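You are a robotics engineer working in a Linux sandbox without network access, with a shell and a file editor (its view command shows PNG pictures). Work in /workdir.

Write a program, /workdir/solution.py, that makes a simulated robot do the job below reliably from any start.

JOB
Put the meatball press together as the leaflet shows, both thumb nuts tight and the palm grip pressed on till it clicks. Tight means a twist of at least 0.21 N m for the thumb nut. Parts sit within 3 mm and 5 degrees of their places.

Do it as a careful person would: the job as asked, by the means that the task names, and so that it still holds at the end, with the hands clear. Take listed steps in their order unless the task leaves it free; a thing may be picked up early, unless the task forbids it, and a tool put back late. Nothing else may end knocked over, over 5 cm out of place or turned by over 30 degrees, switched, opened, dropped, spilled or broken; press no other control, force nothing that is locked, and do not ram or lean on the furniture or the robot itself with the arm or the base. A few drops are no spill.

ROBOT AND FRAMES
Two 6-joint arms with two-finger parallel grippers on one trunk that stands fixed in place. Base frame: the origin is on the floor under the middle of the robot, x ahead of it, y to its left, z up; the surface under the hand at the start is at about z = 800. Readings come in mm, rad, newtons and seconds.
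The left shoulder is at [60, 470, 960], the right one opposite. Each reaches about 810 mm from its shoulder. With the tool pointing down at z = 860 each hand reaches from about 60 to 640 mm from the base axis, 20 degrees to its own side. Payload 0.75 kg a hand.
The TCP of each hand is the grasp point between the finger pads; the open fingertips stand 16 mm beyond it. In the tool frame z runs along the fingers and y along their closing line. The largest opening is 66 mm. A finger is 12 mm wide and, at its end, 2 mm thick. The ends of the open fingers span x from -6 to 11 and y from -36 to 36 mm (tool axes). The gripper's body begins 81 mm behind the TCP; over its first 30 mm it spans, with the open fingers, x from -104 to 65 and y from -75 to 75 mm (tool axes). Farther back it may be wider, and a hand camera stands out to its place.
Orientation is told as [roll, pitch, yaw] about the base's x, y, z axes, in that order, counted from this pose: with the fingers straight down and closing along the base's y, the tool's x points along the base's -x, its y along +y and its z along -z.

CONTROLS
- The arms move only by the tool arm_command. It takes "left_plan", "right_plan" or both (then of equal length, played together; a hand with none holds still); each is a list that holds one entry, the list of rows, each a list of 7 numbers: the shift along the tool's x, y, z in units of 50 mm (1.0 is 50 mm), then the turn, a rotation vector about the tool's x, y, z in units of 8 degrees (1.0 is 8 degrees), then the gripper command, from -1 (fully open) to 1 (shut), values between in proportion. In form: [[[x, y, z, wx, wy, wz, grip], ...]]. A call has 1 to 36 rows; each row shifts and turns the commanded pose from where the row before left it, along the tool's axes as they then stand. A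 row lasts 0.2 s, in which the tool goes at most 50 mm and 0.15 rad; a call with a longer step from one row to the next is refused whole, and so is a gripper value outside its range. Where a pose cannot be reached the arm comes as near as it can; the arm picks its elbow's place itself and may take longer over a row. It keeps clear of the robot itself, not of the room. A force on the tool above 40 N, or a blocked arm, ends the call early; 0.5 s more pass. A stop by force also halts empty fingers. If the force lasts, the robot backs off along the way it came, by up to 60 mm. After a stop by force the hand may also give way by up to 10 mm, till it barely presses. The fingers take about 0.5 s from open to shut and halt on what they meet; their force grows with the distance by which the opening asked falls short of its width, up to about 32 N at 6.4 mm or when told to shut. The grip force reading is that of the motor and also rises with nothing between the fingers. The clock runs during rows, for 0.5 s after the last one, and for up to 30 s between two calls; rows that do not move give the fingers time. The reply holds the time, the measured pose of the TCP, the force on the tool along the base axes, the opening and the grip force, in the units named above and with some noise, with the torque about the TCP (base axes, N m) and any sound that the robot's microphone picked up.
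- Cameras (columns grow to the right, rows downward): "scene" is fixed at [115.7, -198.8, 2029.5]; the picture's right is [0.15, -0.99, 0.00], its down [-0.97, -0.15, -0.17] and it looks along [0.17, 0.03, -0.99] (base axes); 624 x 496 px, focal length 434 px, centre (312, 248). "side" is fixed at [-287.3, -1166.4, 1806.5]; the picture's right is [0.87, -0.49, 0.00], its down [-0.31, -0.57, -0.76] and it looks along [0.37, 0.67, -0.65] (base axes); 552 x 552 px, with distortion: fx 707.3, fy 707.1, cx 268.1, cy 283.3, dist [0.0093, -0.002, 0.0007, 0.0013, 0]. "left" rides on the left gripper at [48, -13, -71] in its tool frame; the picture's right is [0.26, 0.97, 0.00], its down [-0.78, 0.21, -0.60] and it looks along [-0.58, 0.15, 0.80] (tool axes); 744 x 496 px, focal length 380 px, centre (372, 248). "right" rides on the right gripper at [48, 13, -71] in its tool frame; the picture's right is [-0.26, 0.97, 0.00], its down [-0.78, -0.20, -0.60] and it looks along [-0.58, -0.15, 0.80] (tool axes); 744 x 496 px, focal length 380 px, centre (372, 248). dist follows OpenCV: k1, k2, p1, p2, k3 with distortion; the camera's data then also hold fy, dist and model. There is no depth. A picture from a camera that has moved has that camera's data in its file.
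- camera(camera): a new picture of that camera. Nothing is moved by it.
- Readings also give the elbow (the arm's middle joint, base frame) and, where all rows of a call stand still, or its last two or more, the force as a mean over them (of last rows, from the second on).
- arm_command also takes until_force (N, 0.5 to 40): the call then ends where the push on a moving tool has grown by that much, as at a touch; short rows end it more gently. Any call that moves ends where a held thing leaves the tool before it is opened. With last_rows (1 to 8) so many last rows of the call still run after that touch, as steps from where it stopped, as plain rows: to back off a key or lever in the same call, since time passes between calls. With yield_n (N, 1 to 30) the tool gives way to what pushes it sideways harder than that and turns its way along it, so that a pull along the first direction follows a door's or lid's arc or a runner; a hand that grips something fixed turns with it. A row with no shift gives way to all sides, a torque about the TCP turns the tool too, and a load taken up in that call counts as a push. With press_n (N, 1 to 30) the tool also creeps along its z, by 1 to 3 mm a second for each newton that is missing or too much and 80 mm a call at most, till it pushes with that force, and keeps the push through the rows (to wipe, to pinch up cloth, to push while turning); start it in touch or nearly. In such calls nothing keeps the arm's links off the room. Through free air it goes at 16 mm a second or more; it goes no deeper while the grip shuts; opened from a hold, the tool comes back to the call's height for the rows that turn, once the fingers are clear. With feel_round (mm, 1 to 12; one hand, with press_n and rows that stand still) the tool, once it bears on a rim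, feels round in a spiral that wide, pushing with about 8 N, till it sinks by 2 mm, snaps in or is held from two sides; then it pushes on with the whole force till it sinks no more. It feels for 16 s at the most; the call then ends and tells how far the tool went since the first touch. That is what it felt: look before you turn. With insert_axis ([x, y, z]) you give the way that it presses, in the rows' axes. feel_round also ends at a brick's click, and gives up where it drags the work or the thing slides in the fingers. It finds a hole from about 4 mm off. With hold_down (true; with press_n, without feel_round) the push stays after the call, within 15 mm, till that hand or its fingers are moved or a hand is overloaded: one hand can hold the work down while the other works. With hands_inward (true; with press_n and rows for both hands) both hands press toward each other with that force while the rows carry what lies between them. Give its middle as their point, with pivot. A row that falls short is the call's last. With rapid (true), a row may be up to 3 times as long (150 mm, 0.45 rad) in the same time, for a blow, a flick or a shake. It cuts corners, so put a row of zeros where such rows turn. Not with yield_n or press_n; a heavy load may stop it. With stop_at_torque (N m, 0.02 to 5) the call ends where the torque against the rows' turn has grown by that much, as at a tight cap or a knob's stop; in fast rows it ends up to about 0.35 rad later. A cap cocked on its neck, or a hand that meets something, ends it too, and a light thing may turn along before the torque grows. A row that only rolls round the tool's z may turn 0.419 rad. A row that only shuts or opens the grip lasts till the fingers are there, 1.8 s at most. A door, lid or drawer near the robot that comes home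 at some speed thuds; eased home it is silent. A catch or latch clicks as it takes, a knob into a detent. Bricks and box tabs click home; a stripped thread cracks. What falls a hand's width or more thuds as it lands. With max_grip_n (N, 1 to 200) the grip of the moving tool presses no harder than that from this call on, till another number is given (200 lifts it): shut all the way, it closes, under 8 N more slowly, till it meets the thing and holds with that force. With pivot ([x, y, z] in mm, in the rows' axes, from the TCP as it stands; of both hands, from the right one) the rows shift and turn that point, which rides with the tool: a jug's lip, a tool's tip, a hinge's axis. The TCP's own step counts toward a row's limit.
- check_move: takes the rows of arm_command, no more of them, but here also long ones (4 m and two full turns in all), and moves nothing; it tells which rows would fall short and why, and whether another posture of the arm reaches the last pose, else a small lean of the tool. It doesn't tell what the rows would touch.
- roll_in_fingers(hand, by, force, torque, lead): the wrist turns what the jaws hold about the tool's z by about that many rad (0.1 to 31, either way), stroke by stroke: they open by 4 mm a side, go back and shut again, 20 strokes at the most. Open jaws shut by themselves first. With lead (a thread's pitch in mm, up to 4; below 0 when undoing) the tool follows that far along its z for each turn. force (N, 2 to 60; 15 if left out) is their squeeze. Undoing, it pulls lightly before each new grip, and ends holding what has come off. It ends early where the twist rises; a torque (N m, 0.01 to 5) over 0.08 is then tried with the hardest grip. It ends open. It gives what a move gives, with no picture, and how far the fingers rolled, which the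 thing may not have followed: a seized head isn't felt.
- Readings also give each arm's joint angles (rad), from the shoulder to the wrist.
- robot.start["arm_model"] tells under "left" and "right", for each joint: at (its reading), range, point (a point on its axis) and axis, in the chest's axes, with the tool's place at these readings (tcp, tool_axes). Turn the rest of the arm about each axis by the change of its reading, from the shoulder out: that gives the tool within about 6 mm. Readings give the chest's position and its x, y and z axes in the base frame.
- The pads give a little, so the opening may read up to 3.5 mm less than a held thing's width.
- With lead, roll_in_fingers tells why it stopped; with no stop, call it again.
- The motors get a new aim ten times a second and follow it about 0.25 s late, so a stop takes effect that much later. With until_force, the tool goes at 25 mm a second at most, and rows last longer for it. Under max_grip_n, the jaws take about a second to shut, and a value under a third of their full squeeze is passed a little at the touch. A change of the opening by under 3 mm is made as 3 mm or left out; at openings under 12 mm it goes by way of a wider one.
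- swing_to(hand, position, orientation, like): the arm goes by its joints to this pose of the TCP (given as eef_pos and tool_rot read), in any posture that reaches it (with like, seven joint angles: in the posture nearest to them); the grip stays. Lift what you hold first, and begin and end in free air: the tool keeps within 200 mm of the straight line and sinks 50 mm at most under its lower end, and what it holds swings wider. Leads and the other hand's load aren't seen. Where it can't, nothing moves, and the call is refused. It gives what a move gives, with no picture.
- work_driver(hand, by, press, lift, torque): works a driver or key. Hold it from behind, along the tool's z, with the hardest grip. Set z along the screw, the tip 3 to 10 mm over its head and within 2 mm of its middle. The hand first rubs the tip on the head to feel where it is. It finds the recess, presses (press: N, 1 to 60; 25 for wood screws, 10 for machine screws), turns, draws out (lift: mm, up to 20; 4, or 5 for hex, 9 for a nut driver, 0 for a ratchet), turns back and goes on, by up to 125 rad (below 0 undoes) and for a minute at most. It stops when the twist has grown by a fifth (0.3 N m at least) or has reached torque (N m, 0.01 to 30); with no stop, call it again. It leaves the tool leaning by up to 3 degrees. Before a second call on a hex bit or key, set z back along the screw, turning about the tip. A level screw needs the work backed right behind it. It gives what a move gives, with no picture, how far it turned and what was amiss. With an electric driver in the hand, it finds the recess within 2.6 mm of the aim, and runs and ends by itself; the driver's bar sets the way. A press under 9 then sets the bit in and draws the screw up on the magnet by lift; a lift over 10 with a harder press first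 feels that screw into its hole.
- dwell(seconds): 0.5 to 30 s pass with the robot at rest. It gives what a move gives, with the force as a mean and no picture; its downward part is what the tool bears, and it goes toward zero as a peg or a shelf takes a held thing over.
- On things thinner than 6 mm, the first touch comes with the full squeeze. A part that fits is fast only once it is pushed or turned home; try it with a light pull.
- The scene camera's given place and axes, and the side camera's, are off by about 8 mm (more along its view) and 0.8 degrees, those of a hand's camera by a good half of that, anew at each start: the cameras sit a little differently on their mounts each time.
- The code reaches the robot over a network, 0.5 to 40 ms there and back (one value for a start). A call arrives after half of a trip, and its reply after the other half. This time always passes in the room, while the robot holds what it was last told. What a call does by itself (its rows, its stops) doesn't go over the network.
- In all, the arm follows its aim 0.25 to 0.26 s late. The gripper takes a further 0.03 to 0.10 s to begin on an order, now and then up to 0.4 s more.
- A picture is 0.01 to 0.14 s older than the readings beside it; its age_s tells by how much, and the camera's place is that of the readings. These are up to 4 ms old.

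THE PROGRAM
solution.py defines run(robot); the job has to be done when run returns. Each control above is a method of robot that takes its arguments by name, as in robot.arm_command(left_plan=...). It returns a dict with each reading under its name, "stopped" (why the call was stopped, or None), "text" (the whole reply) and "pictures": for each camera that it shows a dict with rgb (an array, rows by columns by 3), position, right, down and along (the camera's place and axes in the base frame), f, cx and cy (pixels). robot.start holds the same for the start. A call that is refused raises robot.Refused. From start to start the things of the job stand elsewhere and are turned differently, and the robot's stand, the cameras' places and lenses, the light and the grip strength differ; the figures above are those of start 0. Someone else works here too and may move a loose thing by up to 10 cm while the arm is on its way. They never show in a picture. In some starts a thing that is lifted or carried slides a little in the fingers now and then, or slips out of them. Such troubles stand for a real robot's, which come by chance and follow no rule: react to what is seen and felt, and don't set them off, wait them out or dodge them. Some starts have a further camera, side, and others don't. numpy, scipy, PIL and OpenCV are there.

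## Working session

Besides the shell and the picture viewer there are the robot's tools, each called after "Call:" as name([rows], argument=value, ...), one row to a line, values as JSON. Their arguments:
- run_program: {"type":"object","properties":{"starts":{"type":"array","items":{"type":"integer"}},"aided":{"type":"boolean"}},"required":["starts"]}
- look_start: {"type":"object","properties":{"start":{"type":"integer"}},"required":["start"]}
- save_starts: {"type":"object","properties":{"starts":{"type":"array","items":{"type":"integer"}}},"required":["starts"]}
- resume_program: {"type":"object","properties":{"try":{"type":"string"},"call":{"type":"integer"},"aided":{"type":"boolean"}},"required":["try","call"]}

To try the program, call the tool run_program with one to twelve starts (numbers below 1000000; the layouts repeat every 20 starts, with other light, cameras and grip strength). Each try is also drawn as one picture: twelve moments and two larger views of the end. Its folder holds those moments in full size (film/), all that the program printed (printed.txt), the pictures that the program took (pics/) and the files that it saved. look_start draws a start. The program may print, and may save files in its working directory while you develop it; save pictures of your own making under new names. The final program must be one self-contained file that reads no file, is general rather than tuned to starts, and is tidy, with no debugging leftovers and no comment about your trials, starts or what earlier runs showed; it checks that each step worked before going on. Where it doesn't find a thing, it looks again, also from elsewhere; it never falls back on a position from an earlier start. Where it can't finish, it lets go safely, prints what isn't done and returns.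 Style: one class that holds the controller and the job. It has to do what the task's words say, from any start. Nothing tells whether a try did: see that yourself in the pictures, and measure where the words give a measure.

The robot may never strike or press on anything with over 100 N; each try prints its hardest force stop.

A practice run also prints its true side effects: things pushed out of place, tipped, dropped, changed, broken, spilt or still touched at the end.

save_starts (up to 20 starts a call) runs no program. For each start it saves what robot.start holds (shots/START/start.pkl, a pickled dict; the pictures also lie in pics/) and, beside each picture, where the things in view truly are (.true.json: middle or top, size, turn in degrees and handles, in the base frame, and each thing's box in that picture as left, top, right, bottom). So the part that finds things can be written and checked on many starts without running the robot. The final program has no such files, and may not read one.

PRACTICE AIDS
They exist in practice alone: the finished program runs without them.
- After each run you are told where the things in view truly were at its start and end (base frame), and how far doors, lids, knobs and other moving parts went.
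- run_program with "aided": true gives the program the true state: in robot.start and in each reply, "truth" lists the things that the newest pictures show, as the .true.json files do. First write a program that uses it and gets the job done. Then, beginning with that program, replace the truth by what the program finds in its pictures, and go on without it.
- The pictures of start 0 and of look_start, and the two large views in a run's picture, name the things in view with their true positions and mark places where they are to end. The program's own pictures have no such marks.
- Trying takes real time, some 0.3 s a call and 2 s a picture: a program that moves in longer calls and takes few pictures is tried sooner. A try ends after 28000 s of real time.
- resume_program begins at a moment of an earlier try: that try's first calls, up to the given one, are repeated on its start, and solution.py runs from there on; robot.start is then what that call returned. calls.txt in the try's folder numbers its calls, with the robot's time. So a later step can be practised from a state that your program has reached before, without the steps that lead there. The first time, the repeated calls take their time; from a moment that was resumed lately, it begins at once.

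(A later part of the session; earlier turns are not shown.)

```bash
cd /workdir/dev/src && cat 40_belief.py 45_search.py
```

```text
    # ------------------------------------------------------------ what is known, and how well

    def new_unknowns(self, spreads):
        """Adds unknowns to the common covariance and tells where they are in it."""
        first = len(self.spread)
        self.spread = np.pad(self.spread, (0, len(spreads)))
        self.spread[first:, first:] = np.diag(np.square(spreads))
        return slice(first, len(self.spread))

    def new_thing(self, sort, pose, spreads):
        """A thing; while a hand holds it, its pose is counted in that hand's tool frame."""
        return Record(kind=sort, pose=pose, slot=self.new_unknowns(spreads), hand=None, seat=None)

    def pose_of(self, item):
        """A thing's pose in the base frame, whether it is held or not."""
        return onto(self.tool_pose(item.hand), item.pose) if item.hand else item.pose

    def reset(self, item, pose, spreads, follows=None, about=None):
        """Gives a thing a new pose, known up to these spreads beyond what is unknown of the thing that it follows."""
        item.pose = pose
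        step = np.eye(len(self.spread))
        step[item.slot] = 0
        if follows:
            step[item.slot, follows.slot] = carry(pose[0] - follows.pose[0])
        self.spread = step @ self.spread @ step.T
        self.loosen([item], spreads, about)

    def loosen(self, items, spreads, about=None):
        """Allows for these things having moved together by about that much."""
        about = items[0].pose[0] if about is None else about
        effect = np.zeros((len(self.spread), 6))
        for item in items:
            effect[item.slot] = carry(item.pose[0] - about) * spreads
        self.spread += effect @ effect.T

    def forget_play(self, hand, angles):
        """What was learnt about the joints' play holds less, the farther they have moved since."""
        arm = self.arm[hand]
        keep = np.exp(-.03 - np.linalg.norm(angles - arm.last_seen) / .25)
        index = np.r_[arm.slot][PLAY]
        arm.errors[PLAY] *= keep
        self.spread[index] *= keep
        self.spread[:, index] *= keep
        self.spread[index, index] += (1 - keep**2) * ARM_SPREAD[PLAY]**2
        arm.last_seen = angles

    def arm_slopes(self, hand, pose_at, about, angles=None):
        """How a pose on an arm twists about a point with each unknown."""
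        arm = self.arm[hand]
        steps = np.diag(ARM_SPREAD * 1e-3)
        positions, axes = pose_at(hand, angles, arm.errors + np.vstack([0 * ARM_SPREAD, steps]))
        slopes = np.zeros((6, len(self.spread)))
        twists = np.c_[positions[1:] - positions[0], turn_vector(axes[1:] @ axes[0].T)]
        slopes[:, arm.slot] = twists.T / steps.diagonal()
        return carry(about - positions[0]) @ slopes

    def thing_slopes(self, item):
        """How a thing twists with each unknown."""
        slopes, axes = np.zeros((6, len(self.spread))), np.eye(3)
        if item.hand:
            slopes = self.arm_slopes(item.hand, self.tool_pose, self.pose_of(item)[0])
            axes = self.tool_pose(item.hand)[1]
        slopes[:, item.slot] = np.kron(np.eye(2), axes)
        return slopes

    def correct(self, fit, final=True):
        """Takes a fitted twist, which depends on the unknowns by the fit's slopes, into all that is known."""
        gain = np.linalg.solve(fit.prior, fit.slopes @ self.spread).T
        change = gain @ fit.twist
        for arm in self.arm.values():
            arm.errors = arm.errors + change[arm.slot]
        for item in [self.board, self.base] + self.parts:
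            item.pose = twisted(item.pose, change[item.slot])
        if final:
            self.spread -= gain @ (fit.prior - fit.spread) @ gain.T
            self.spread = (self.spread + self.spread.T) / 2

    # ------------------------------------------------------------ looking

    def blockers(self, item=None):
        """The pieces that may hide a thing, with their poses."""
        return [([piece for piece in other.kind.shape if piece.hides], self.pose_of(other))
                for other in [self.base] + self.parts if other is not item]

    def view_from(self, hand):
        """A new picture from a hand, with the readings that go with it."""
        self.rest()
        view = prepare(self.robot.camera(camera=hand)['pictures'][hand])
        view.hand, view.angles, view.opening = hand, self.joints(hand), self.width(hand)
        centres, radii = self.balls(OTHER[hand], self.joints(OTHER[hand])[None], self.width(OTHER[hand]))
        view.balls = np.c_[centres[0], radii]
        return view

    def observe_fingers(self, views):
        """Finds from a hand's own fingertips how its camera is mounted."""
        hand, origin = views[0].hand, (np.zeros(3), np.eye(3))
        for final in (False, True)[len(views) == 1:]:
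            mount = twisted(self.arm[hand].eye, self.arm[hand].errors[MOUNT])
            slopes = np.zeros((6, len(self.spread)))
            slopes[:, self.arm[hand].slot][:, MOUNT] = -carry(-mount[0])
            prior = slopes @ self.spread @ slopes.T + FIT_FLOOR
            own = [Record(**{**vars(view), 'eye': mount, 'balls': view.balls[:0]}) for view in views]
            fit = best_alignment(own, finger_outline, origin, prior, (), self.rng)
            if fit.quality > .4 and fit.surprise < 40:
                fit.slopes, fit.prior = slopes, prior
                self.correct(fit, final)

    def cover_fingers(self, view):
        """Rules out the part of a view that the hand's own fingers take up."""
        mount = twisted(self.arm[view.hand].eye, self.arm[view.hand].errors[MOUNT])
        covered = np.zeros(view.free.shape, np.uint8)
        for side in (-1, 1):
            corners = np.array([(x, side * (view.opening / 2 + y), z) for z, x0, x1, y0, y1 in FINGER[:5]
                                for x, y in ((x0, y0), (x1, y0), (x0, y1), (x1 - .25 * (y1 - y0), y1))])
            cv2.fillConvexPoly(covered, cv2.convexHull(project(view, corners, mount).astype(np.int32)), 1)
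        view.free &= cv2.dilate(covered, np.ones((7, 7), np.uint8)) == 0

    def trial(self, view, item):
        """Fits a thing to a view, as far as what is known allows."""
        view.eye, pose = self.eye_pose(view.hand, view.angles), self.pose_of(item)
        if not in_view(view, pose[0] + pose[1] @ item.kind.middle, np.hypot(item.kind.radius, item.kind.height / 2)):
            return Record(good=False, quality=0., count=0., support=0., surprise=0.)
        slopes = self.thing_slopes(item) - self.arm_slopes(view.hand, self.eye_pose, pose[0], view.angles)
        prior = slopes @ self.spread @ slopes.T + FIT_FLOOR
        fit = best_alignment([view], partial(outline, item.kind), pose, prior, self.blockers(item), self.rng)
        fit.good = fit.quality > .25 and fit.support * fit.quality > 1.5 + .4 * min(fit.blur, 12) and fit.surprise < 45
        fit.slopes, fit.prior = slopes, prior
        return fit

    def allow_for_jolt(self, item):
        """Allows for a thing having hung on its way down to its seat, or been pushed."""
        if item.seat:
            self.loosen([item], [1.5, 1.5, 5, .08, .08, .01])
        else:
            riders = [part for part in self.parts if part.seat and item is self.base]
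            self.loosen([item] + riders, [6, 6, .2, .003, .003, .07])

    def observe(self, view, item, wary=False):
        """Fits a thing to a view; if wary, also as it may be after a jolt. A good fit corrects all that is known."""
        fit = self.trial(view, item)
        if wary and fit.count and fit.quality < .7:
            calm = self.spread.copy()
            self.allow_for_jolt(item)
            jolted = self.trial(view, item)
            if jolted.good and jolted.support > fit.support + .14 * jolted.count + 3:
                fit = jolted
            else:
                self.spread = calm
        for _ in range(2):
            if fit.good and item is self.base and np.linalg.norm(fit.twist * [1, 1, 1, 300, 300, 300]) > 10:
                self.correct(fit, final=False)
                fit = self.trial(view, item)
        if fit.good:
            self.correct(fit)
        view.eye = self.eye_pose(view.hand, view.angles)
        return fit

    def retrace(self, part, views):
        """Looks whether a held part has slid in the fingers, and takes a new pose that suits clearly better."""
        def merit(pose):
            part.pose = pose
            return np.mean([even_merit(self.trial(view, part)) for view in views])

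        tool, before, calm = self.tool_pose(part.hand), part.pose, self.spread.copy()
        best, found = 1.1 * merit(before) + .04, None
        if best > .55:
            return
        twist = np.kron(np.eye(2), tool[1]) @ carry(before[0] - PAD) * [4, .7, 4, .02, .14, .03]
        self.loosen([part], [.5, .3, .5, .005, .01, .005], PAD)
        for down, ahead in ((0, 0), (8, 0), (16, 0), (24, 0), (-8, 0), (0, 9), (0, -9)):
            start = raised(onto(tool, before), -down)
            start = start[0] + np.cross(UP, tool[1][:, 1]) * ahead, start[1]
            fit = best_alignment(views, partial(outline, part.kind), start, twist @ twist.T + FIT_FLOOR,
                                 self.blockers(part), self.rng)
            if fit.count:
                pose = onto(inverse(tool), twisted(start, fit.twist))
                score = merit(pose) - np.linalg.norm(pose[0] - before[0]) / 700
                if score > best:
                    best, found = score, pose
        part.pose = found or before
        self.spread = calm
        if found:
            self.loosen([part], [1.5, .7, 1.5, .02, .04, .02], PAD)

    def look(self, hand, *wanted):
        """Takes a picture and fits the base, the board, the parts nearby and at last the wanted things to it."""
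        view = self.view_from(hand)
        if not self.arm[hand].held:
            self.observe_fingers([view])
        self.cover_fingers(view)
        for each in HANDS:
            self.forget_play(each, self.joints(each))
        eye = self.eye_pose(hand)[0]
        others = [part for part in self.parts if not part.hand and not any(part is item for item in wanted)
                  and np.linalg.norm(part.pose[0] - eye) < 330]
        self.base.fit = self.observe(view, self.base)
        if self.base.fit.count > 40 and not self.base.fit.good:
            self.base.fit = self.observe(view, self.base, wary=True)
        for item in [self.board] + others:
            item.fit = self.observe(view, item)
        for item in wanted:
            item.fit = self.observe(view, item, wary=True)
        return view

    # ------------------------------------------------------------ finding things

    def likely_places(self, sort, lean, views, low, high):
        """The resting poses with this lean (degrees), within a stretch of the board, that suit the views best."""
        lying = lean % 180 > 0
        step = np.clip(sort.radius / 7, 2.5 + lying, 6)
        cell, span = 22 * step, max(sort.radius, lying * sort.height / 2)
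        period = 2 * np.pi if lying and not sort.reversible else np.pi
        yaws = np.arange(0, period, 1.3 * step / span) if lying or not sort.round else [0.]
        square = np.stack(np.meshgrid(*[np.arange(0, cell - 1, step)] * 2), -1).reshape(-1, 2)
        press = [self.base] + [part for part in self.parts if part.seat]
        ground = ground_heights([(onto(inverse(self.board.pose), item.pose),
                                  [piece for piece in solids(item.kind) if piece.half[0] > 12]) for item in press])
        found = []
        for corner in product(np.arange(low[0], high[0], cell), np.arange(low[1], high[1], cell)):
            places = corner + square[(corner + square <= high).all(1)]
            middle = onto(self.board.pose, (np.r_[places.mean(0), sort.height / 2], np.eye(3)))[0]
            seeing = [view for view in views if in_view(view, middle, cell / 3)
                      and np.linalg.norm(view.eye[0] - middle) < 480 + cell / 2]
            for yaw in yaws if seeing else ():
                axes = spin(2, yaw) @ spin(1, np.radians(lean))
                poses = onto(self.board.pose, resting_poses(sort, places, axes, ground))
                total, shown = np.sum([contrast(view, sort, poses, .6 * step) for view in seeing], 0)
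                scores = total / (shown + .5)
                found += [(scores[i], poses[0][i], poses[1][i]) for i in np.argsort(-scores)[:12]]
        best, apart = [], max(.7 * span, 12)
        for score, position, axes in sorted(found, key=lambda entry: -entry[0]):
            if score > .08 and len(best) < 12 and all(np.linalg.norm(position - other[0]) > apart for other in best):
                best.append((position, axes))
        return best

    def candidates(self, sort, views, poses):
        """Fits of a sort of part to the views, from each of these poses. In rating one, each view may be a bit off."""
        fits, model, blockers = [], partial(outline, sort), self.blockers()
        for pose in poses:
            lean = .01 + .07 * (pose[1][2, 2] < .999 or not sort.round or abs(pose[0][2] - self.base.pose[0][2]) > 1)
            shift, yaw = 2 + sort.radius / 25, .001 if sort.round and abs(pose[1][2, 2]) > .8 else .05
            prior = np.diag([shift, shift, 30 * lean, lean, lean, yaw])**2
            near = [view for view in views if np.linalg.norm(view.eye[0] - pose[0]) < 520]
            fit = best_alignment(near, model, pose, prior, blockers, self.rng)
            if fit.quality > .1:
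                fit.kind, fit.pose, fit.hand = sort, twisted(pose, fit.twist), None
                singly = [align([view], model, fit.pose, VIEW_DOUBT, blockers, self.rng) for view in near]
                support, count = np.sum([(each.support - each.surprise / 2, each.count) for each in singly], 0)
                misses = sum(other is sort and np.linalg.norm(place - fit.pose[0]) < 12 for other, place in self.misses)
                middle = (fit.pose[0] + fit.pose[1] @ sort.middle - self.board.pose[0]) @ self.board.pose[1]
                change = self.changes[np.linalg.norm((TABLE_GRID - middle)[..., :2], axis=2) < 7].max(initial=0)
                hint = np.clip(.7 * change - .05, 0, .14)
                fit.merit = support / (count + 30) - fit.surprise / 400 - .06 * misses + hint
                fit.evidence = (fit.merit - .15) * np.sqrt(count)
                fits += [fit] * bool(has_its_colour(near, singly))
        return fits

    def overlaps(self, sort, pose, things=None):
        """Whether a part at this pose would share its room with one of these things, or with any that is known."""
        cover = thing_balls(sort)
        centres = pose[0] + cover[:, :3] @ pose[1].T
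        return any((distance_to(piece, (centres - item.pose[0]) @ item.pose[1]) < .4 * cover[:, 3]).any()
                   for item in ([self.base] + self.parts if things is None else things) if not item.hand
                   for piece in solids(item.kind))

    def find(self, views, least, fallen=False, low=(-140, -425), high=(155, 440)):
        """Adds the unknown parts that the views show within a stretch of the board: standing, or also fallen."""
        for view in views:
            view.eye = self.eye_pose(view.hand, view.angles)
        fits = []
        for sort in {sort.name: sort for sort in self.unknown_parts()}.values():
            poses = [pose for lean in (0, *sort.lies * fallen)
                     for pose in self.likely_places(sort, lean, views, low, high)]
            fits += [fit for fit in self.candidates(sort, views, poses) if not self.overlaps(fit.kind, fit.pose)]
            for seat in self.seats_due() if fallen and self.seats_due()[0].kind is sort else ():
                poses = [raised(self.seat_pose(seat), rise) for rise in np.arange(-seat.sinks, seat.drop + 4, 5)]
                fits += [fit for fit in self.candidates(sort, views, poses) if self.over(fit.pose, seat)]
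        added = []
        fits = [fit for fit in fits if not any(rival.kind is fit.kind and rival.evidence > fit.evidence
                                               and self.overlaps(fit.kind, fit.pose, [rival]) for rival in fits)]
        for fit in sorted(fits, key=lambda fit: -fit.merit):
            missing = any(sort is fit.kind for sort in self.unknown_parts())
            if fit.merit > least and missing and not self.overlaps(fit.kind, fit.pose, added):
                spreads = np.sqrt(fit.spread.diagonal()) + [1, 1, .2, 0, 0, .005]
                added.append(self.new_thing(fit.kind, fit.pose, spreads))
                self.parts.append(added[-1])
        self.unseen = [UNSEEN_PARTS] if self.unknown_parts() else []

    def study(self, views):
        """Learns from the first views how the arms truly stand, and where the base and the board are."""
        for hand in HANDS:
            self.observe_fingers([view for view in views if view.hand == hand])
        for view in views:
            self.cover_fingers(view)
            self.forget_play(view.hand, view.angles)
            for item in (self.base, self.board):
                self.observe(view, item)

    def tour(self, hand, stops, take_view):
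        """Takes a hand's camera to these stops (see SURVEY) and yields its views."""
        for x, y, distance, slope, swing, roll, opening in stops:
            target = onto(self.board.pose, (np.array([x, y * SIDE[hand], 20]), np.eye(3)))[0]
            bearing = bearing_of(target - SHOULDER[hand]) + swing * SIDE[hand]
            angles = self.viewpoint(hand, target, distance, slope, bearing, roll * SIDE[hand], self.parts)
            if angles is not None:
                self.travel(hand, angles, opening)
                yield take_view(hand)

    def overview(self, view):
        """The looks, and last the density of edges, that the fixed camera shows all over the table round the board."""
        spots = project(view, TABLE_GRID, self.first_sight.eye).astype(np.float32)
        density = np.sqrt(view.tensor[..., 0] + view.tensor[..., 2]) / view.tensor[..., 3]
        layers = [*view.maps[[PLAIN, RED, BRASS, BLACK]], density]
        return np.array([cv2.remap(layer, spots, None, cv2.INTER_LINEAR) for layer in layers])

    def arrivals(self):
        """Up to two points, in the board's axes, where the fixed camera shows something new that is no known thing."""
        first = self.first_sight
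        change = self.overview(prepare(self.robot.camera(camera=first.camera)['pictures'][first.camera])) - first.layers
        busier = cv2.GaussianBlur(change[-1], (0, 0), 4) > -.005
        strength = cv2.GaussianBlur(np.abs(change[:-1]).max(0), (0, 0), 2) * busier
        for item in [self.base] + self.parts:
            position, axes = onto(inverse(self.board.pose), item.pose)
            hits = first_hit(solids(item.kind), (first.eye[0] - position) @ axes,
                             (TABLE_GRID.reshape(-1, 3) - position) @ axes, 16)
            strength[np.isfinite(hits).reshape(strength.shape)] = 0
        points, self.changes = [], strength.copy()
        while strength.max() > .12 and len(points) < 2:
            points.append(TABLE_GRID.reshape(-1, 3)[strength.argmax()])
            strength[np.linalg.norm(TABLE_GRID - points[-1], axis=2) < 80] = 0
        return points

    def survey(self):
        """Finds the board, the base and the loose parts."""
        self.board = self.new_thing(BOARD, None, [3, 3, .05, 1e-4, 1e-4, .005])
        self.base = self.new_thing(BASE, None, [3, 3, .1, 3e-4, 3e-4, .02])
        self.board.pose = rectangle_in(prepare(self.robot.start['pictures']['scene']), BOARD, *BOARD_REGION)[0]
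        self.base.pose = raised(self.board.pose, BOARD_FLOOR)
        for hand in HANDS:
            self.park(hand)
        for camera in [name for name in ('scene', 'side') if name in self.robot.start['pictures']]:
            view = prepare(self.robot.camera(camera=camera)['pictures'][camera])
            board, blue = rectangle_in(view, BOARD, *BOARD_REGION)
            base, red = rectangle_in(view, BASE, board[0] + UP * BOARD_FLOOR, (60, 300))
            if min(blue, red) > .2:
                self.board.pose, self.base.pose = board, base
                self.first_sight = Record(camera=camera, eye=onto(inverse(board), view.eye), layers=None)
                self.first_sight.layers = self.overview(view)
                break
        else:
            raise self.Trouble('the base on its board was not found')
        self.loosen([self.board, self.base], [15, 15, 0, 0, 0, .014])
        views = []
        for hand in HANDS:
            views += self.tour(hand, SURVEY, self.view_from)
            self.park(hand)
        self.study(views)
        self.find(views, .2)

    def unknown_parts(self):
        """The sort of each part whose whereabouts are not known."""
        sorts = [seat.kind for step in self.steps for seat in step]
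        for part in self.parts:
            sorts.pop([sort.name for sort in sorts].index(part.kind.name))
        return sorts

    def seats_due(self):
        """The free seats of the first step that is not done."""
        return next((free for step in self.steps if (free := [seat for seat in step if not seat.part])), [])

    def over(self, pose, seat):
        """Whether a part at this pose is in line with a seat."""
        return np.linalg.norm((pose[0] - self.seat_pose(seat)[0])[:2]) < 7 and lean_of(pose[1]) < 25

    def sits(self, pose, seat):
        """Whether a part at this pose is down on a seat."""
        miss = pose[0] - self.seat_pose(seat)[0] + UP * seat.sinks
        return np.hypot(*miss[:2]) < 3.5 and miss[2] < 2.5 and lean_of(pose[1]) < (8 if seat.kind is RING else 4.5)

    def forget(self, part):
        """Gives up a part's place; the search for it will begin there."""
        self.last_known = (self.pose_of(part)[0] - self.board.pose[0]) @ self.board.pose[1]
        self.parts = [other for other in self.parts if other is not part]
        if part.hand:
            self.arm[part.hand].held = None

    def search(self):
        """Looks for the unknown parts: where something has turned up, where one last was, and then all over."""
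        for hand in HANDS:
            self.park(hand)
        stages = []
        for (x, y, _), reach, least in [(point, 55, .3) for point in self.arrivals()] + [(self.last_known, 130, .3)]:
            nearest = 'left' if y > 0 else 'right'
            stops = [(x - 40, abs(y), 300, 70, 0, 0, FULL_OPENING)]
            stops += [(x - 30, abs(y), 260, 45, .6 * side, .3 * side, FULL_OPENING) for side in (1, -1)]
            stages.append((nearest, stops, least, (max(x - reach, -160), y - reach), (x + reach, y + reach)))
        stages += [(nearest, SURVEY, .3), (OTHER[nearest], SURVEY, .17)]
        views, self.unseen = [], [UNSEEN_PARTS]
        for hand, stops, least, *limits in stages:
            self.park(OTHER[hand])
            views += self.tour(hand, stops, self.look)
            self.find(views, least, True, *limits)
            if not self.unseen:
                return
        raise self.Trouble('not found: ' + ', '.join(sort.name for sort in self.unknown_parts()))
```

```bash
cd /workdir/dev/src && cat 30_plan.py 35_views.py 10_class.py
```

```text
    # ------------------------------------------------------------ keeping clear

    def balls(self, hand, angles, opening, hold=None):
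        """Centres (for each set of readings) and radii of balls that cover an arm, with a part that it holds."""
        local = hand_balls(hand, opening)
        if hold:
            cover = thing_balls(hold.kind)
            local = np.vstack([local, np.c_[hold.pose[0] + cover[:, :3] @ hold.pose[1].T, cover[:, 3]]])
        position, axes = self.tool_pose(hand, angles)
        origins = SHOULDER[hand] + links(angles)[0]
        t = np.linspace(0, 1, 8)[:, None]
        limbs = [origins[:, 2:3] + t * (origins[:, 4:5] - origins[:, 2:3]),
                 origins[:, :1] + t[4:] * (origins[:, 2:3] - origins[:, :1])]
        centres = np.concatenate([position[:, None] + local[:, :3] @ np.swapaxes(axes, 1, 2), *limbs], 1)
        return centres.astype(np.float32), np.r_[local[:, 3], [45] * 12].astype(np.float32)

    def obstacles(self, skip=()):
        """Pairs of a pose and the pieces that stand there."""
        found = [((np.zeros(3), np.eye(3)), ROBOT_STAND), (self.board.pose, SURROUNDINGS + self.unseen),
                 (onto(self.board.pose, (LEAFLET_FOOT, spin(1, LEAFLET_LEAN))), [LEAFLET])]
        return found + [(item.pose, solids(item.kind)) for item in [self.base] + self.parts
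                        if not item.hand and not any(item is other for other in skip)]

    def clearance(self, hand, angles, opening, hold=None, skip=(), others=None):
        """The least gap (up to 30 mm) between an arm and all else; others: the other arm's readings to allow for."""
        gaps = np.full(len(angles), -100.)
        reached = ~np.isnan(angles).any(1)
        if not reached.any():
            return gaps
        centres, radii = self.balls(hand, angles[reached], opening, hold)
        groups = [np.arange(len(radii) - 12), np.arange(len(radii) - 12, len(radii))]
        least = np.full(len(centres), 30.)
        for group in groups:
            middle = centres[:, group].mean(1)
            span = (np.linalg.norm(centres[:, group] - middle[:, None], axis=2) + radii[group]).max() + 30
            for (position, axes), pieces in self.obstacles(skip):
                for piece in pieces:
                    if piece.centre[2] > 700 and group is groups[1]:
                        continue
                    near = (distance_to(piece, (middle - position) @ axes) < span) & (least > -2)
                    if near.any():
                        points = (centres[near][:, group] - position.astype(np.float32)) @ axes.astype(np.float32)
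                        least[near] = np.minimum(least[near], (distance_to(piece, points) - radii[group]).min(1))
        for readings in [self.joints(OTHER[hand])] if others is None else others:
            theirs, sizes = self.balls(OTHER[hand], readings[None], self.width(OTHER[hand]), self.arm[OTHER[hand]].held)
            apart = np.linalg.norm(centres[:, ::-3, None] - theirs[0, ::-3], axis=3) - radii[::-3, None] - sizes[::-3]
            least = np.minimum(least, apart.min((1, 2)) - 20)
        folded = (angles[reached, 4] > 1.65) & (np.abs(angles[reached, 5]) > 1.9)
        gaps[reached] = np.where(folded, -100, least)
        return gaps

    def ways(self, hand, start, goal):
        """Ways through joint space, by their corners: straight, with the arm lifted, and along arcs of the tool."""
        lift = np.array([0, -1, .15, 0, .5, 0])
        ways = [[start, start + first * lift, goal + second * lift, goal]
                for first, second in product((0, .1, .2, .3, .45, .6), repeat=2)]
        for _ in range(100):
            stray = self.rng.normal(0, [.15, .15, .25, .3, .3, .3], (2, 6)) + self.rng.uniform(0, .7, (2, 1)) * lift
            ways.append([start, start + self.rng.uniform(0, .4) * (goal - start) + stray[0],
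                         goal + self.rng.uniform(0, .4) * (start - goal) + stray[1], goal])
        t = np.linspace(0, 1, 13)[:, None]
        positions, axes = self.tool_pose(hand, start + t * (goal - start))
        for reach in np.linspace(.3, 1, 160)**2:
            late = np.outer([1, 2], UP) * (positions[-1, 2] - positions[0, 2]) / 3 * self.rng.uniform()
            first, second = self.rng.normal([0, 0, 100], [50, 70, 100], (2, 3)) * reach - late
            arc = positions[0] + t * (positions[-1] - positions[0]) + 3 * t * (1 - t) * ((1 - t) * first + t * second)
            way = np.vstack([start, self.readings_for(hand, arc, axes)[1:-1], goal])
            if np.abs(np.diff(way, axis=0)).max() < .6:
                ways.append(way)
        return [np.clip(way, np.minimum(JOINT_LOW, start), np.maximum(JOINT_HIGH, start)) for way in ways]

    def varied(self, hand, way):
        """A way like this one, with a stretch of it straightened and shifted, mostly downwards."""
        t = np.linspace(0, 1, 13)[:, None]
        middle, breadth = self.rng.uniform(), self.rng.uniform(.15, .5)
        bump = np.exp(-((t - middle) / breadth)**2) * np.minimum(np.minimum(t, 1 - t) * 6, 1)
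        corners = resampled(way, t[:, 0], marks_along(way))
        corners += bump * self.rng.uniform(0, .3) * (way[0] + t * (way[-1] - way[0]) - corners)
        positions, axes = self.tool_pose(hand, corners)
        corners[1:-1] = self.readings_for(hand, positions + bump * self.rng.normal([0, 0, -10], 18), axes)[1:-1]
        return corners if np.abs(np.diff(corners, axis=0)).max() < .6 else way

    def route(self, hand, goal, opening):
        """A short, free way: low and over the board with a part in the hand, high while a part is astray."""
        def rated(way):
            marks = marks_along(way)
            along = np.linspace(0, marks[-1], int(3 + marks[-1] / 16))
            samples = resampled(way, along / marks[-1], marks)
            x, _, z = ((SHOULDER[hand] + links(samples)[0][:, 6] - self.board.pose[0]) @ self.board.pose[1]).T
            if arm.held:
                risk = np.maximum(np.abs(x) - 70, 0) / 25 + z / 70
            else:
                risk = np.maximum(160 - z, 0) / (10 if astray else 200)
            wanted = np.minimum(26 if arm.held else 22,
                                np.minimum(ends[0] + along / 6, ends[1] + (marks[-1] - along) / 6) - 2)
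            return Record(way=way, cost=marks[-1] * (1 + risk.mean()), samples=samples, wanted=wanted, gap=-np.inf)

        def keeps(option, least):
            for stride in (5, 1):
                gaps = self.clearance(hand, option.samples[::stride], opening, arm.held)
                option.gap = (gaps - option.wanted[::stride]).min()
                if option.gap < least:
                    return False
            return True

        arm, astray = self.arm[hand], self.unknown_parts()
        ends = self.clearance(hand, np.array([arm.goal, goal]), opening, arm.held)
        best = Record(way=None, gap=-14.)
        for _ in range(3):
            for option in sorted(map(rated, self.ways(hand, arm.goal, goal)), key=lambda option: option.cost):
                if best.gap < 0 and keeps(option, best.gap):
                    best = option
            if best.gap > -8:
                break
        if best.way is None:
            raise self.Trouble(f'the {hand} arm has no free way')
        for _ in range(200 if arm.held else 0):
            option = rated(self.varied(hand, best.way))
            if option.cost < best.cost and keeps(option, min(best.gap, 0)):
                best = option
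        return best.way

    def travel(self, hand, goal, opening=None):
        """Takes an arm through free air to the given readings."""
        arm = self.arm[hand]
        opening = arm.opening if opening is None else opening
        way = self.route(hand, goal, max(opening, self.width(hand)))
        path = np.vstack([self.sweep(way, 20, .07) if arm.held else self.sweep(way), goal])
        self.follow(hand, path, [opening] * len(path))

    # ------------------------------------------------------------ choosing grips

    @staticmethod
    def grip_poses(sort, heading, tilt, roll, depth=1.):
        """Tool poses, in a part's axes, that put the pads on it.

        A depth below 1 takes the part nearer to the fingertips, and one below FIRM_DEPTH also higher up.
        """
        axes = attitude(heading, tilt, roll)
        corners = np.array([[-1.5, 0, 16], [8.3, 0, 16]])
        lowest = corners[np.argmin((axes @ corners.T)[..., 2, :], -1)]
        drop = np.maximum(apply(axes, PAD - lowest)[..., 2], 1)
        share = np.minimum((sort.grip_at - sort.tip_floor) / drop, np.maximum(depth, FIRM_DEPTH))
        level = np.minimum(sort.grip_at + 10 * np.maximum(FIRM_DEPTH - depth, 0), sort.height - 3 + share * drop)
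        touch = lowest + share[..., None] * (PAD - lowest) + [0, sort.offset, 0]
        return UP * level[..., None] - apply(axes, touch), axes

    def rate_poses(self, hand, stages, skip):
        """The cost of each of a set of tool paths, given as stages of (positions, axes, opening)."""
        gap, cost = np.full(len(stages[0][0]), 12.), 0
        for position, axes, opening in stages:
            angles = self.readings_for(hand, position, axes)
            angles[gap < -1.5] = np.nan
            gap = np.minimum(gap, self.clearance(hand, angles, opening, skip=skip, others=()))
            room = np.minimum(np.minimum((angles - JOINT_LOW) * [1, 1, .4, 1, 1, 1], JOINT_HIGH - angles), .3)
            cramped = (40 * (.3 - room)**2 + .5 * (.33 / (room + .03) - 1)**2).sum(1)
            cost = np.maximum(cost, cramped + .3 * angles[:, 3]**2 + .1 * angles[:, 5]**2)
        return np.where(gap > -1.5, cost + 12 / (np.maximum(gap, 0) + .5) + 10 * np.maximum(-gap, 0), np.inf)

    def rate_picks(self, hand, part, pose, grips):
        """The cost of taking a part, at this pose, with each of these grips; more where the camera can't see it."""
        position, axes = onto(pose, grips)
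        wide = min(part.kind.width + 14, FULL_OPENING)
        stages = [(position - back * axes[..., 2], axes, wide) for back in (0, 15, 30, APPROACH)]
        middle, eyes = pose[0] + pose[1] @ part.kind.middle, onto(stages[-1][:2], self.arm[hand].eye)[0]
        hidden = sum(first_hit(pieces, (middle - place) @ frame, (eyes - place) @ frame, 0) < 1
                     for pieces, (place, frame) in self.blockers(part))
        return self.rate_poses(hand, stages + [(position + UP * 20, axes, part.kind.width)], [part]) + 4 * hidden

    def rate_placings(self, hand, part, seat, grips):
        """The cost of lowering a part onto its seat with each of these grips, and of leaving it there."""
        position, axes = onto(self.seat_pose(seat), grips)
        loose = min(part.kind.width + 9, FULL_OPENING)
        stages = [(position + UP * rise, axes, part.kind.width) for rise in np.linspace(seat.drop + 14, 0, 5)[:-1]]
        stages = [(position - back * axes[..., 2] + UP * 2, axes, loose) for back in (0, 20, 45)] + stages
        return self.rate_poses(hand, stages, [part, self.guide(DIE)] if part.kind is RING else [part])

    def seat_pose(self, seat):
        """Where a seat is at present."""
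        return onto(self.base.pose, (np.array([0, seat.y, seat.z]), np.eye(3)))

    def guide(self, sort):
        """The thing of this sort, which guides a later part to its seat."""
        return self.base if sort is BASE else next(part for part in self.parts if part.kind is sort)

    def grip_choices(self, sort, depths, tilts):
        """All grips on a sort of part at these depths and tilts (degrees); the heading changes fastest."""
        headings = np.arange(-180, 180, 10) if sort.round else np.r_[sort.headings, np.add(sort.headings, 180)]
        depth, roll, tilt, heading = map(np.ravel, np.meshgrid(depths, (0, 180), tilts, headings, indexing='ij'))
        return Record(poses=self.grip_poses(sort, *np.radians([heading, tilt, roll]), depth), count=len(headings),
                      depth=depth, cost=roll / 180 + 10 * (1 - depth)**2 + 3 * (1 - depth))

    def novelty(self, hand, grips):
        """A cost for grips that are like those which have been tried in vain."""
        return sum(2.5 * (np.abs(grips[1][:, 2, 2] - plan.grip[1][2, 2]) < .06)
                   + 2.5 * (grips[1][..., 2] @ plan.grip[1][:, 2] > .95)
                   for plan in self.tried if plan.hand == hand)

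    def choose_grip(self, parts, seats, depths):
        """The best way to take one of these parts to one of these seats, with the fingers at one of these depths."""
        sort = parts[0].kind
        choices = self.grip_choices(sort, depths, np.arange(0, 76, 5))
        grips = choices.poses
        liking = choices.cost + ((lean_of(grips[1] @ DOWN) - sort.tilt) / 12)**2
        stances = [(part, part.pose) for part in parts]
        stances += [(part, onto(pose, flipped(sort)))
                    for part, pose in stances if sort.reversible and lean_of(pose[1]) > 45]
        best = Record(cost=np.inf, strain=np.inf)
        for hand in HANDS:
            picks = [self.rate_picks(hand, part, pose, grips) for part, pose in stances]
            for seat in seats if np.isfinite(picks).any() else ():
                placing = self.rate_placings(hand, parts[0], seat, grips)
                if sort.round:
                    placing = np.repeat(placing.reshape(-1, choices.count).min(1), choices.count)
                else:
                    placing = np.repeat(placing.reshape(-1, 2, choices.count // 2).min(1, keepdims=True), 2, 1).ravel()
                for (part, pose), picking in zip(stances, picks):
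                    cost = picking + placing + liking + self.novelty(hand, grips)
                    i = np.argmin(cost)
                    if cost[i] < best.cost:
                        best = Record(cost=cost[i], hand=hand, part=part, origin=pose, seat=seat, direct=True,
                                      grip=(grips[0][i], grips[1][i]), depth=choices.depth[i],
                                      strain=picking[i] + choices.cost[i])
        return best

    def choose_any_grip(self, part, seat):
        """The best way to take a part only to lay it down anew: also by its underside, a bar also off its middle."""
        sort = part.kind
        widest = max(solids(sort), key=lambda piece: piece.half[0])
        sides = [(sort, (np.array([0., y, 0]), np.eye(3))) for y in ((0, 20, -20, 35, -35) if sort is BRIDGE else (0,))]
        if 180 in sort.lies:
            sides.append((Record(**{**vars(sort), 'grip_at': sort.height - widest.centre[2], 'tip_floor': 2}),
                          flipped(sort)))
        best = Record(cost=np.inf)
        for hand, (side, frame) in product(HANDS, sides):
            choices = self.grip_choices(side, DEPTHS, np.arange(0, 101, 10))
            grips = onto(frame, choices.poses)
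            cost = (self.rate_picks(hand, part, part.pose, grips) + choices.cost + self.novelty(hand, grips)
                    + np.maximum(lean_of(grips[1] @ DOWN) - 45, 0) / 3 + abs(frame[0][1]) / 5)
            i = np.argmin(cost)
            if cost[i] < best.cost:
                best = Record(cost=cost[i], hand=hand, part=part, origin=part.pose, seat=seat, direct=False,
                              grip=(grips[0][i], grips[1][i]), depth=choices.depth[i])
        return best

    def choose_shift(self, plan):
        """For a part that can only be pinched by its edge: a short, level shift that lets it be gripped in full."""
        part, hand = plan.part, plan.hand
        position, axes = raised(onto(plan.origin, plan.grip), 2)
        hold, best = Record(kind=part.kind, pose=inverse(plan.grip)), Record(cost=np.inf, shift=None)
        for length, direction in product((20, 40), spin(2, np.radians(np.arange(0, 360, 30)))[..., 0]):
            shift = length * direction
            positions = position + np.outer(np.linspace(0, 1, 6), shift)
            angles = self.readings_for(hand, positions, np.broadcast_to(axes, (len(positions), 3, 3)))
            gaps = self.clearance(hand, angles, part.kind.width, hold, [part], others=())
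            if gaps.min() > min(gaps[0], 2) - 1 > -10:
                part.pose = plan.origin[0] + shift, plan.origin[1]
                cost = self.choose_grip([part], [plan.seat], DEPTHS[:1]).cost + length / 10
                if cost < best.cost:
                    best = Record(cost=cost, shift=shift)
        part.pose = plan.origin
        return best.shift

    def choose_resting_place(self, hand):
        """The tool's pose that sets its part down on a free stretch of the board, as upright as can be."""
        part = self.arm[hand].held
        spots = np.array([(x, y * SIDE[hand], 14.) for x in range(-40, 71, 10) for y in range(140, 341, 10)])
        room = np.min([distance_to(piece, spots) for piece in SURROUNDINGS[2:]], 0)
        spots = self.board.pose[0] + spots @ self.board.pose[1].T
        for item in [self.base] + [other for other in self.parts if not other.hand]:
            room = np.minimum(room, np.min([distance_to(piece, (spots - item.pose[0]) @ item.pose[1])
                                            for piece in solids(item.kind)], 0) / 1.5)
        stretch = np.abs(np.linalg.norm(spots - SHOULDER[hand], axis=1) - 480)
        spot = spots[np.argmax(np.minimum(room, 50) - stretch / 20)]
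        rise, heading, tilt, roll = map(np.ravel, np.meshgrid([0, 7, 14], range(0, 360, 10), range(0, 71, 5), (0, 180)))
        axes = attitude(*np.radians([heading, tilt, roll]))
        rims = np.vstack([border(piece)[0] + UP * end * piece.half[2]
                          for piece in solids(part.kind) for end in (-1, 1)])
        positions = spot - apply(axes, part.pose[0] + part.pose[1] @ part.kind.middle)
        positions[:, 2] = self.base.pose[0][2] + rise - (axes[:, 2] @ (part.pose[0] + rims @ part.pose[1].T).T).min(1)
        stages = [(positions - back * axes[..., 2], axes, min(part.kind.width + 9, FULL_OPENING)) for back in (0, 30)]
        stages.append((positions + UP * 35, axes, part.kind.width))
        angles = self.readings_for(hand, positions + UP * 8, axes)
        gaps = self.clearance(hand, angles, self.width(hand), part, others=())
        cost = self.rate_poses(hand, stages, ()) + lean_of(axes @ part.pose[1]) / 2 + rise / 3
        cost += 2 * np.maximum(2 - gaps, 0)
        if np.isinf(cost.min()):
            raise self.Trouble(f'there is no room for the {part.kind.name}')
        return positions[cost.argmin()], axes[cost.argmin()]

    # ------------------------------------------------------------ choosing views

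    def viewpoint(self, hand, target, distance, slope, bearing=None, best_roll=0., skip=(), others=None):
        """Readings at which a hand's camera sees target freely, from about that far and that steeply (degrees)."""
        arm = self.arm[hand]
        if bearing is None:
            bearing = bearing_of(target - SHOULDER[hand])
        swing, dip, far, roll = map(np.ravel, np.meshgrid(
            np.radians(np.arange(-90, 91, 15)), np.radians(np.clip(slope + np.array([-24, -12, 0, 12, 24]), 0, 90)),
            distance * np.array([.85, 1, 1.25, 1.6]), np.radians(np.arange(-120, 121, 30))))
        sight = attitude(bearing + swing, np.pi / 2 - dip, roll)
        axes = sight @ spin(1, .36) @ spin(0, .14 * SIDE[hand])
        eyes = target - sight[..., 2] * far[:, None]
        angles = self.readings_for(hand, eyes - axes @ arm.eye[0], axes)
        room = np.minimum(angles - JOINT_LOW, JOINT_HIGH - angles)
        cost = ((swing / .6)**2 + ((np.degrees(dip) - slope) / 15)**2 + (np.log(far / distance) / .25)**2
                + (roll - best_roll)**2 + (np.maximum(.3 - room, 0)**2).sum(1) * 30
                + .15 * ((angles - arm.goal)**2).sum(1))
        order = np.argsort(cost)[:min(np.isfinite(cost).sum(), 400)]
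        order = order[self.clearance(hand, angles[order], FULL_OPENING, others=others) > 16][:60]
        if not len(order):
            return None
        rays = target + (eyes[order] - target)[:, None] * np.linspace(.12, 1, 30)[:, None]
        other = self.arm[OTHER[hand]]
        centres, radii = self.balls(OTHER[hand], self.joints(OTHER[hand])[None], other.opening)
        gap = (np.linalg.norm(rays[:, :, None] - centres[0, ::2], axis=3) - radii[::2]).min((1, 2))
        for (position, frame), pieces in self.obstacles(skip)[2:]:
            for piece in pieces:
                gap = np.minimum(gap, distance_to(piece, (rays - position) @ frame).min(1) + 12 * (piece.half[0] < 6))
        return angles[order[np.argmin(cost[order] + np.clip(15 - gap, 0, 20) / 4)]]

    def park(self, hand):
        """Draws an arm back, up and to its own side."""
        rest = self.readings_for(hand, SHOULDER[hand] + [190, -60 * SIDE[hand], 190], attitude(-.3 * SIDE[hand], .3))
        if np.abs(self.arm[hand].goal - rest).max() > .08:
            self.travel(hand, rest)



class PressAssembler:
    """The controller for both arms and the job that they do."""

    class Trouble(Exception):
        """A step that did not work."""

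    def __init__(self, robot):
        self.robot = robot
        self.mishaps = self.Trouble, robot.Refused, np.linalg.LinAlgError
        self.reply = robot.start
        self.rng = np.random.default_rng(0)
        self.spread = np.zeros((0, 0))
        self.arm = {hand: Record(errors=np.zeros(len(ARM_SPREAD)), slot=self.new_unknowns(ARM_SPREAD),
                                 goal=self.joints(hand), last_seen=self.joints(hand), slack=np.zeros(6),
                                 friction=FRICTION.copy(), opening=FULL_OPENING, held=None, push=0., free=True,
                                 eye=self.nominal_eye(hand)) for hand in HANDS}
        self.steps = leaflet_seats()
        self.parts, self.misses, self.tried = [], [], []
        self.unseen, self.tight = [UNSEEN_PARTS], False
        self.last_known, self.changes = np.zeros(3), np.zeros(TABLE_GRID.shape[:2])
        self.board = self.base = self.first_sight = None
```

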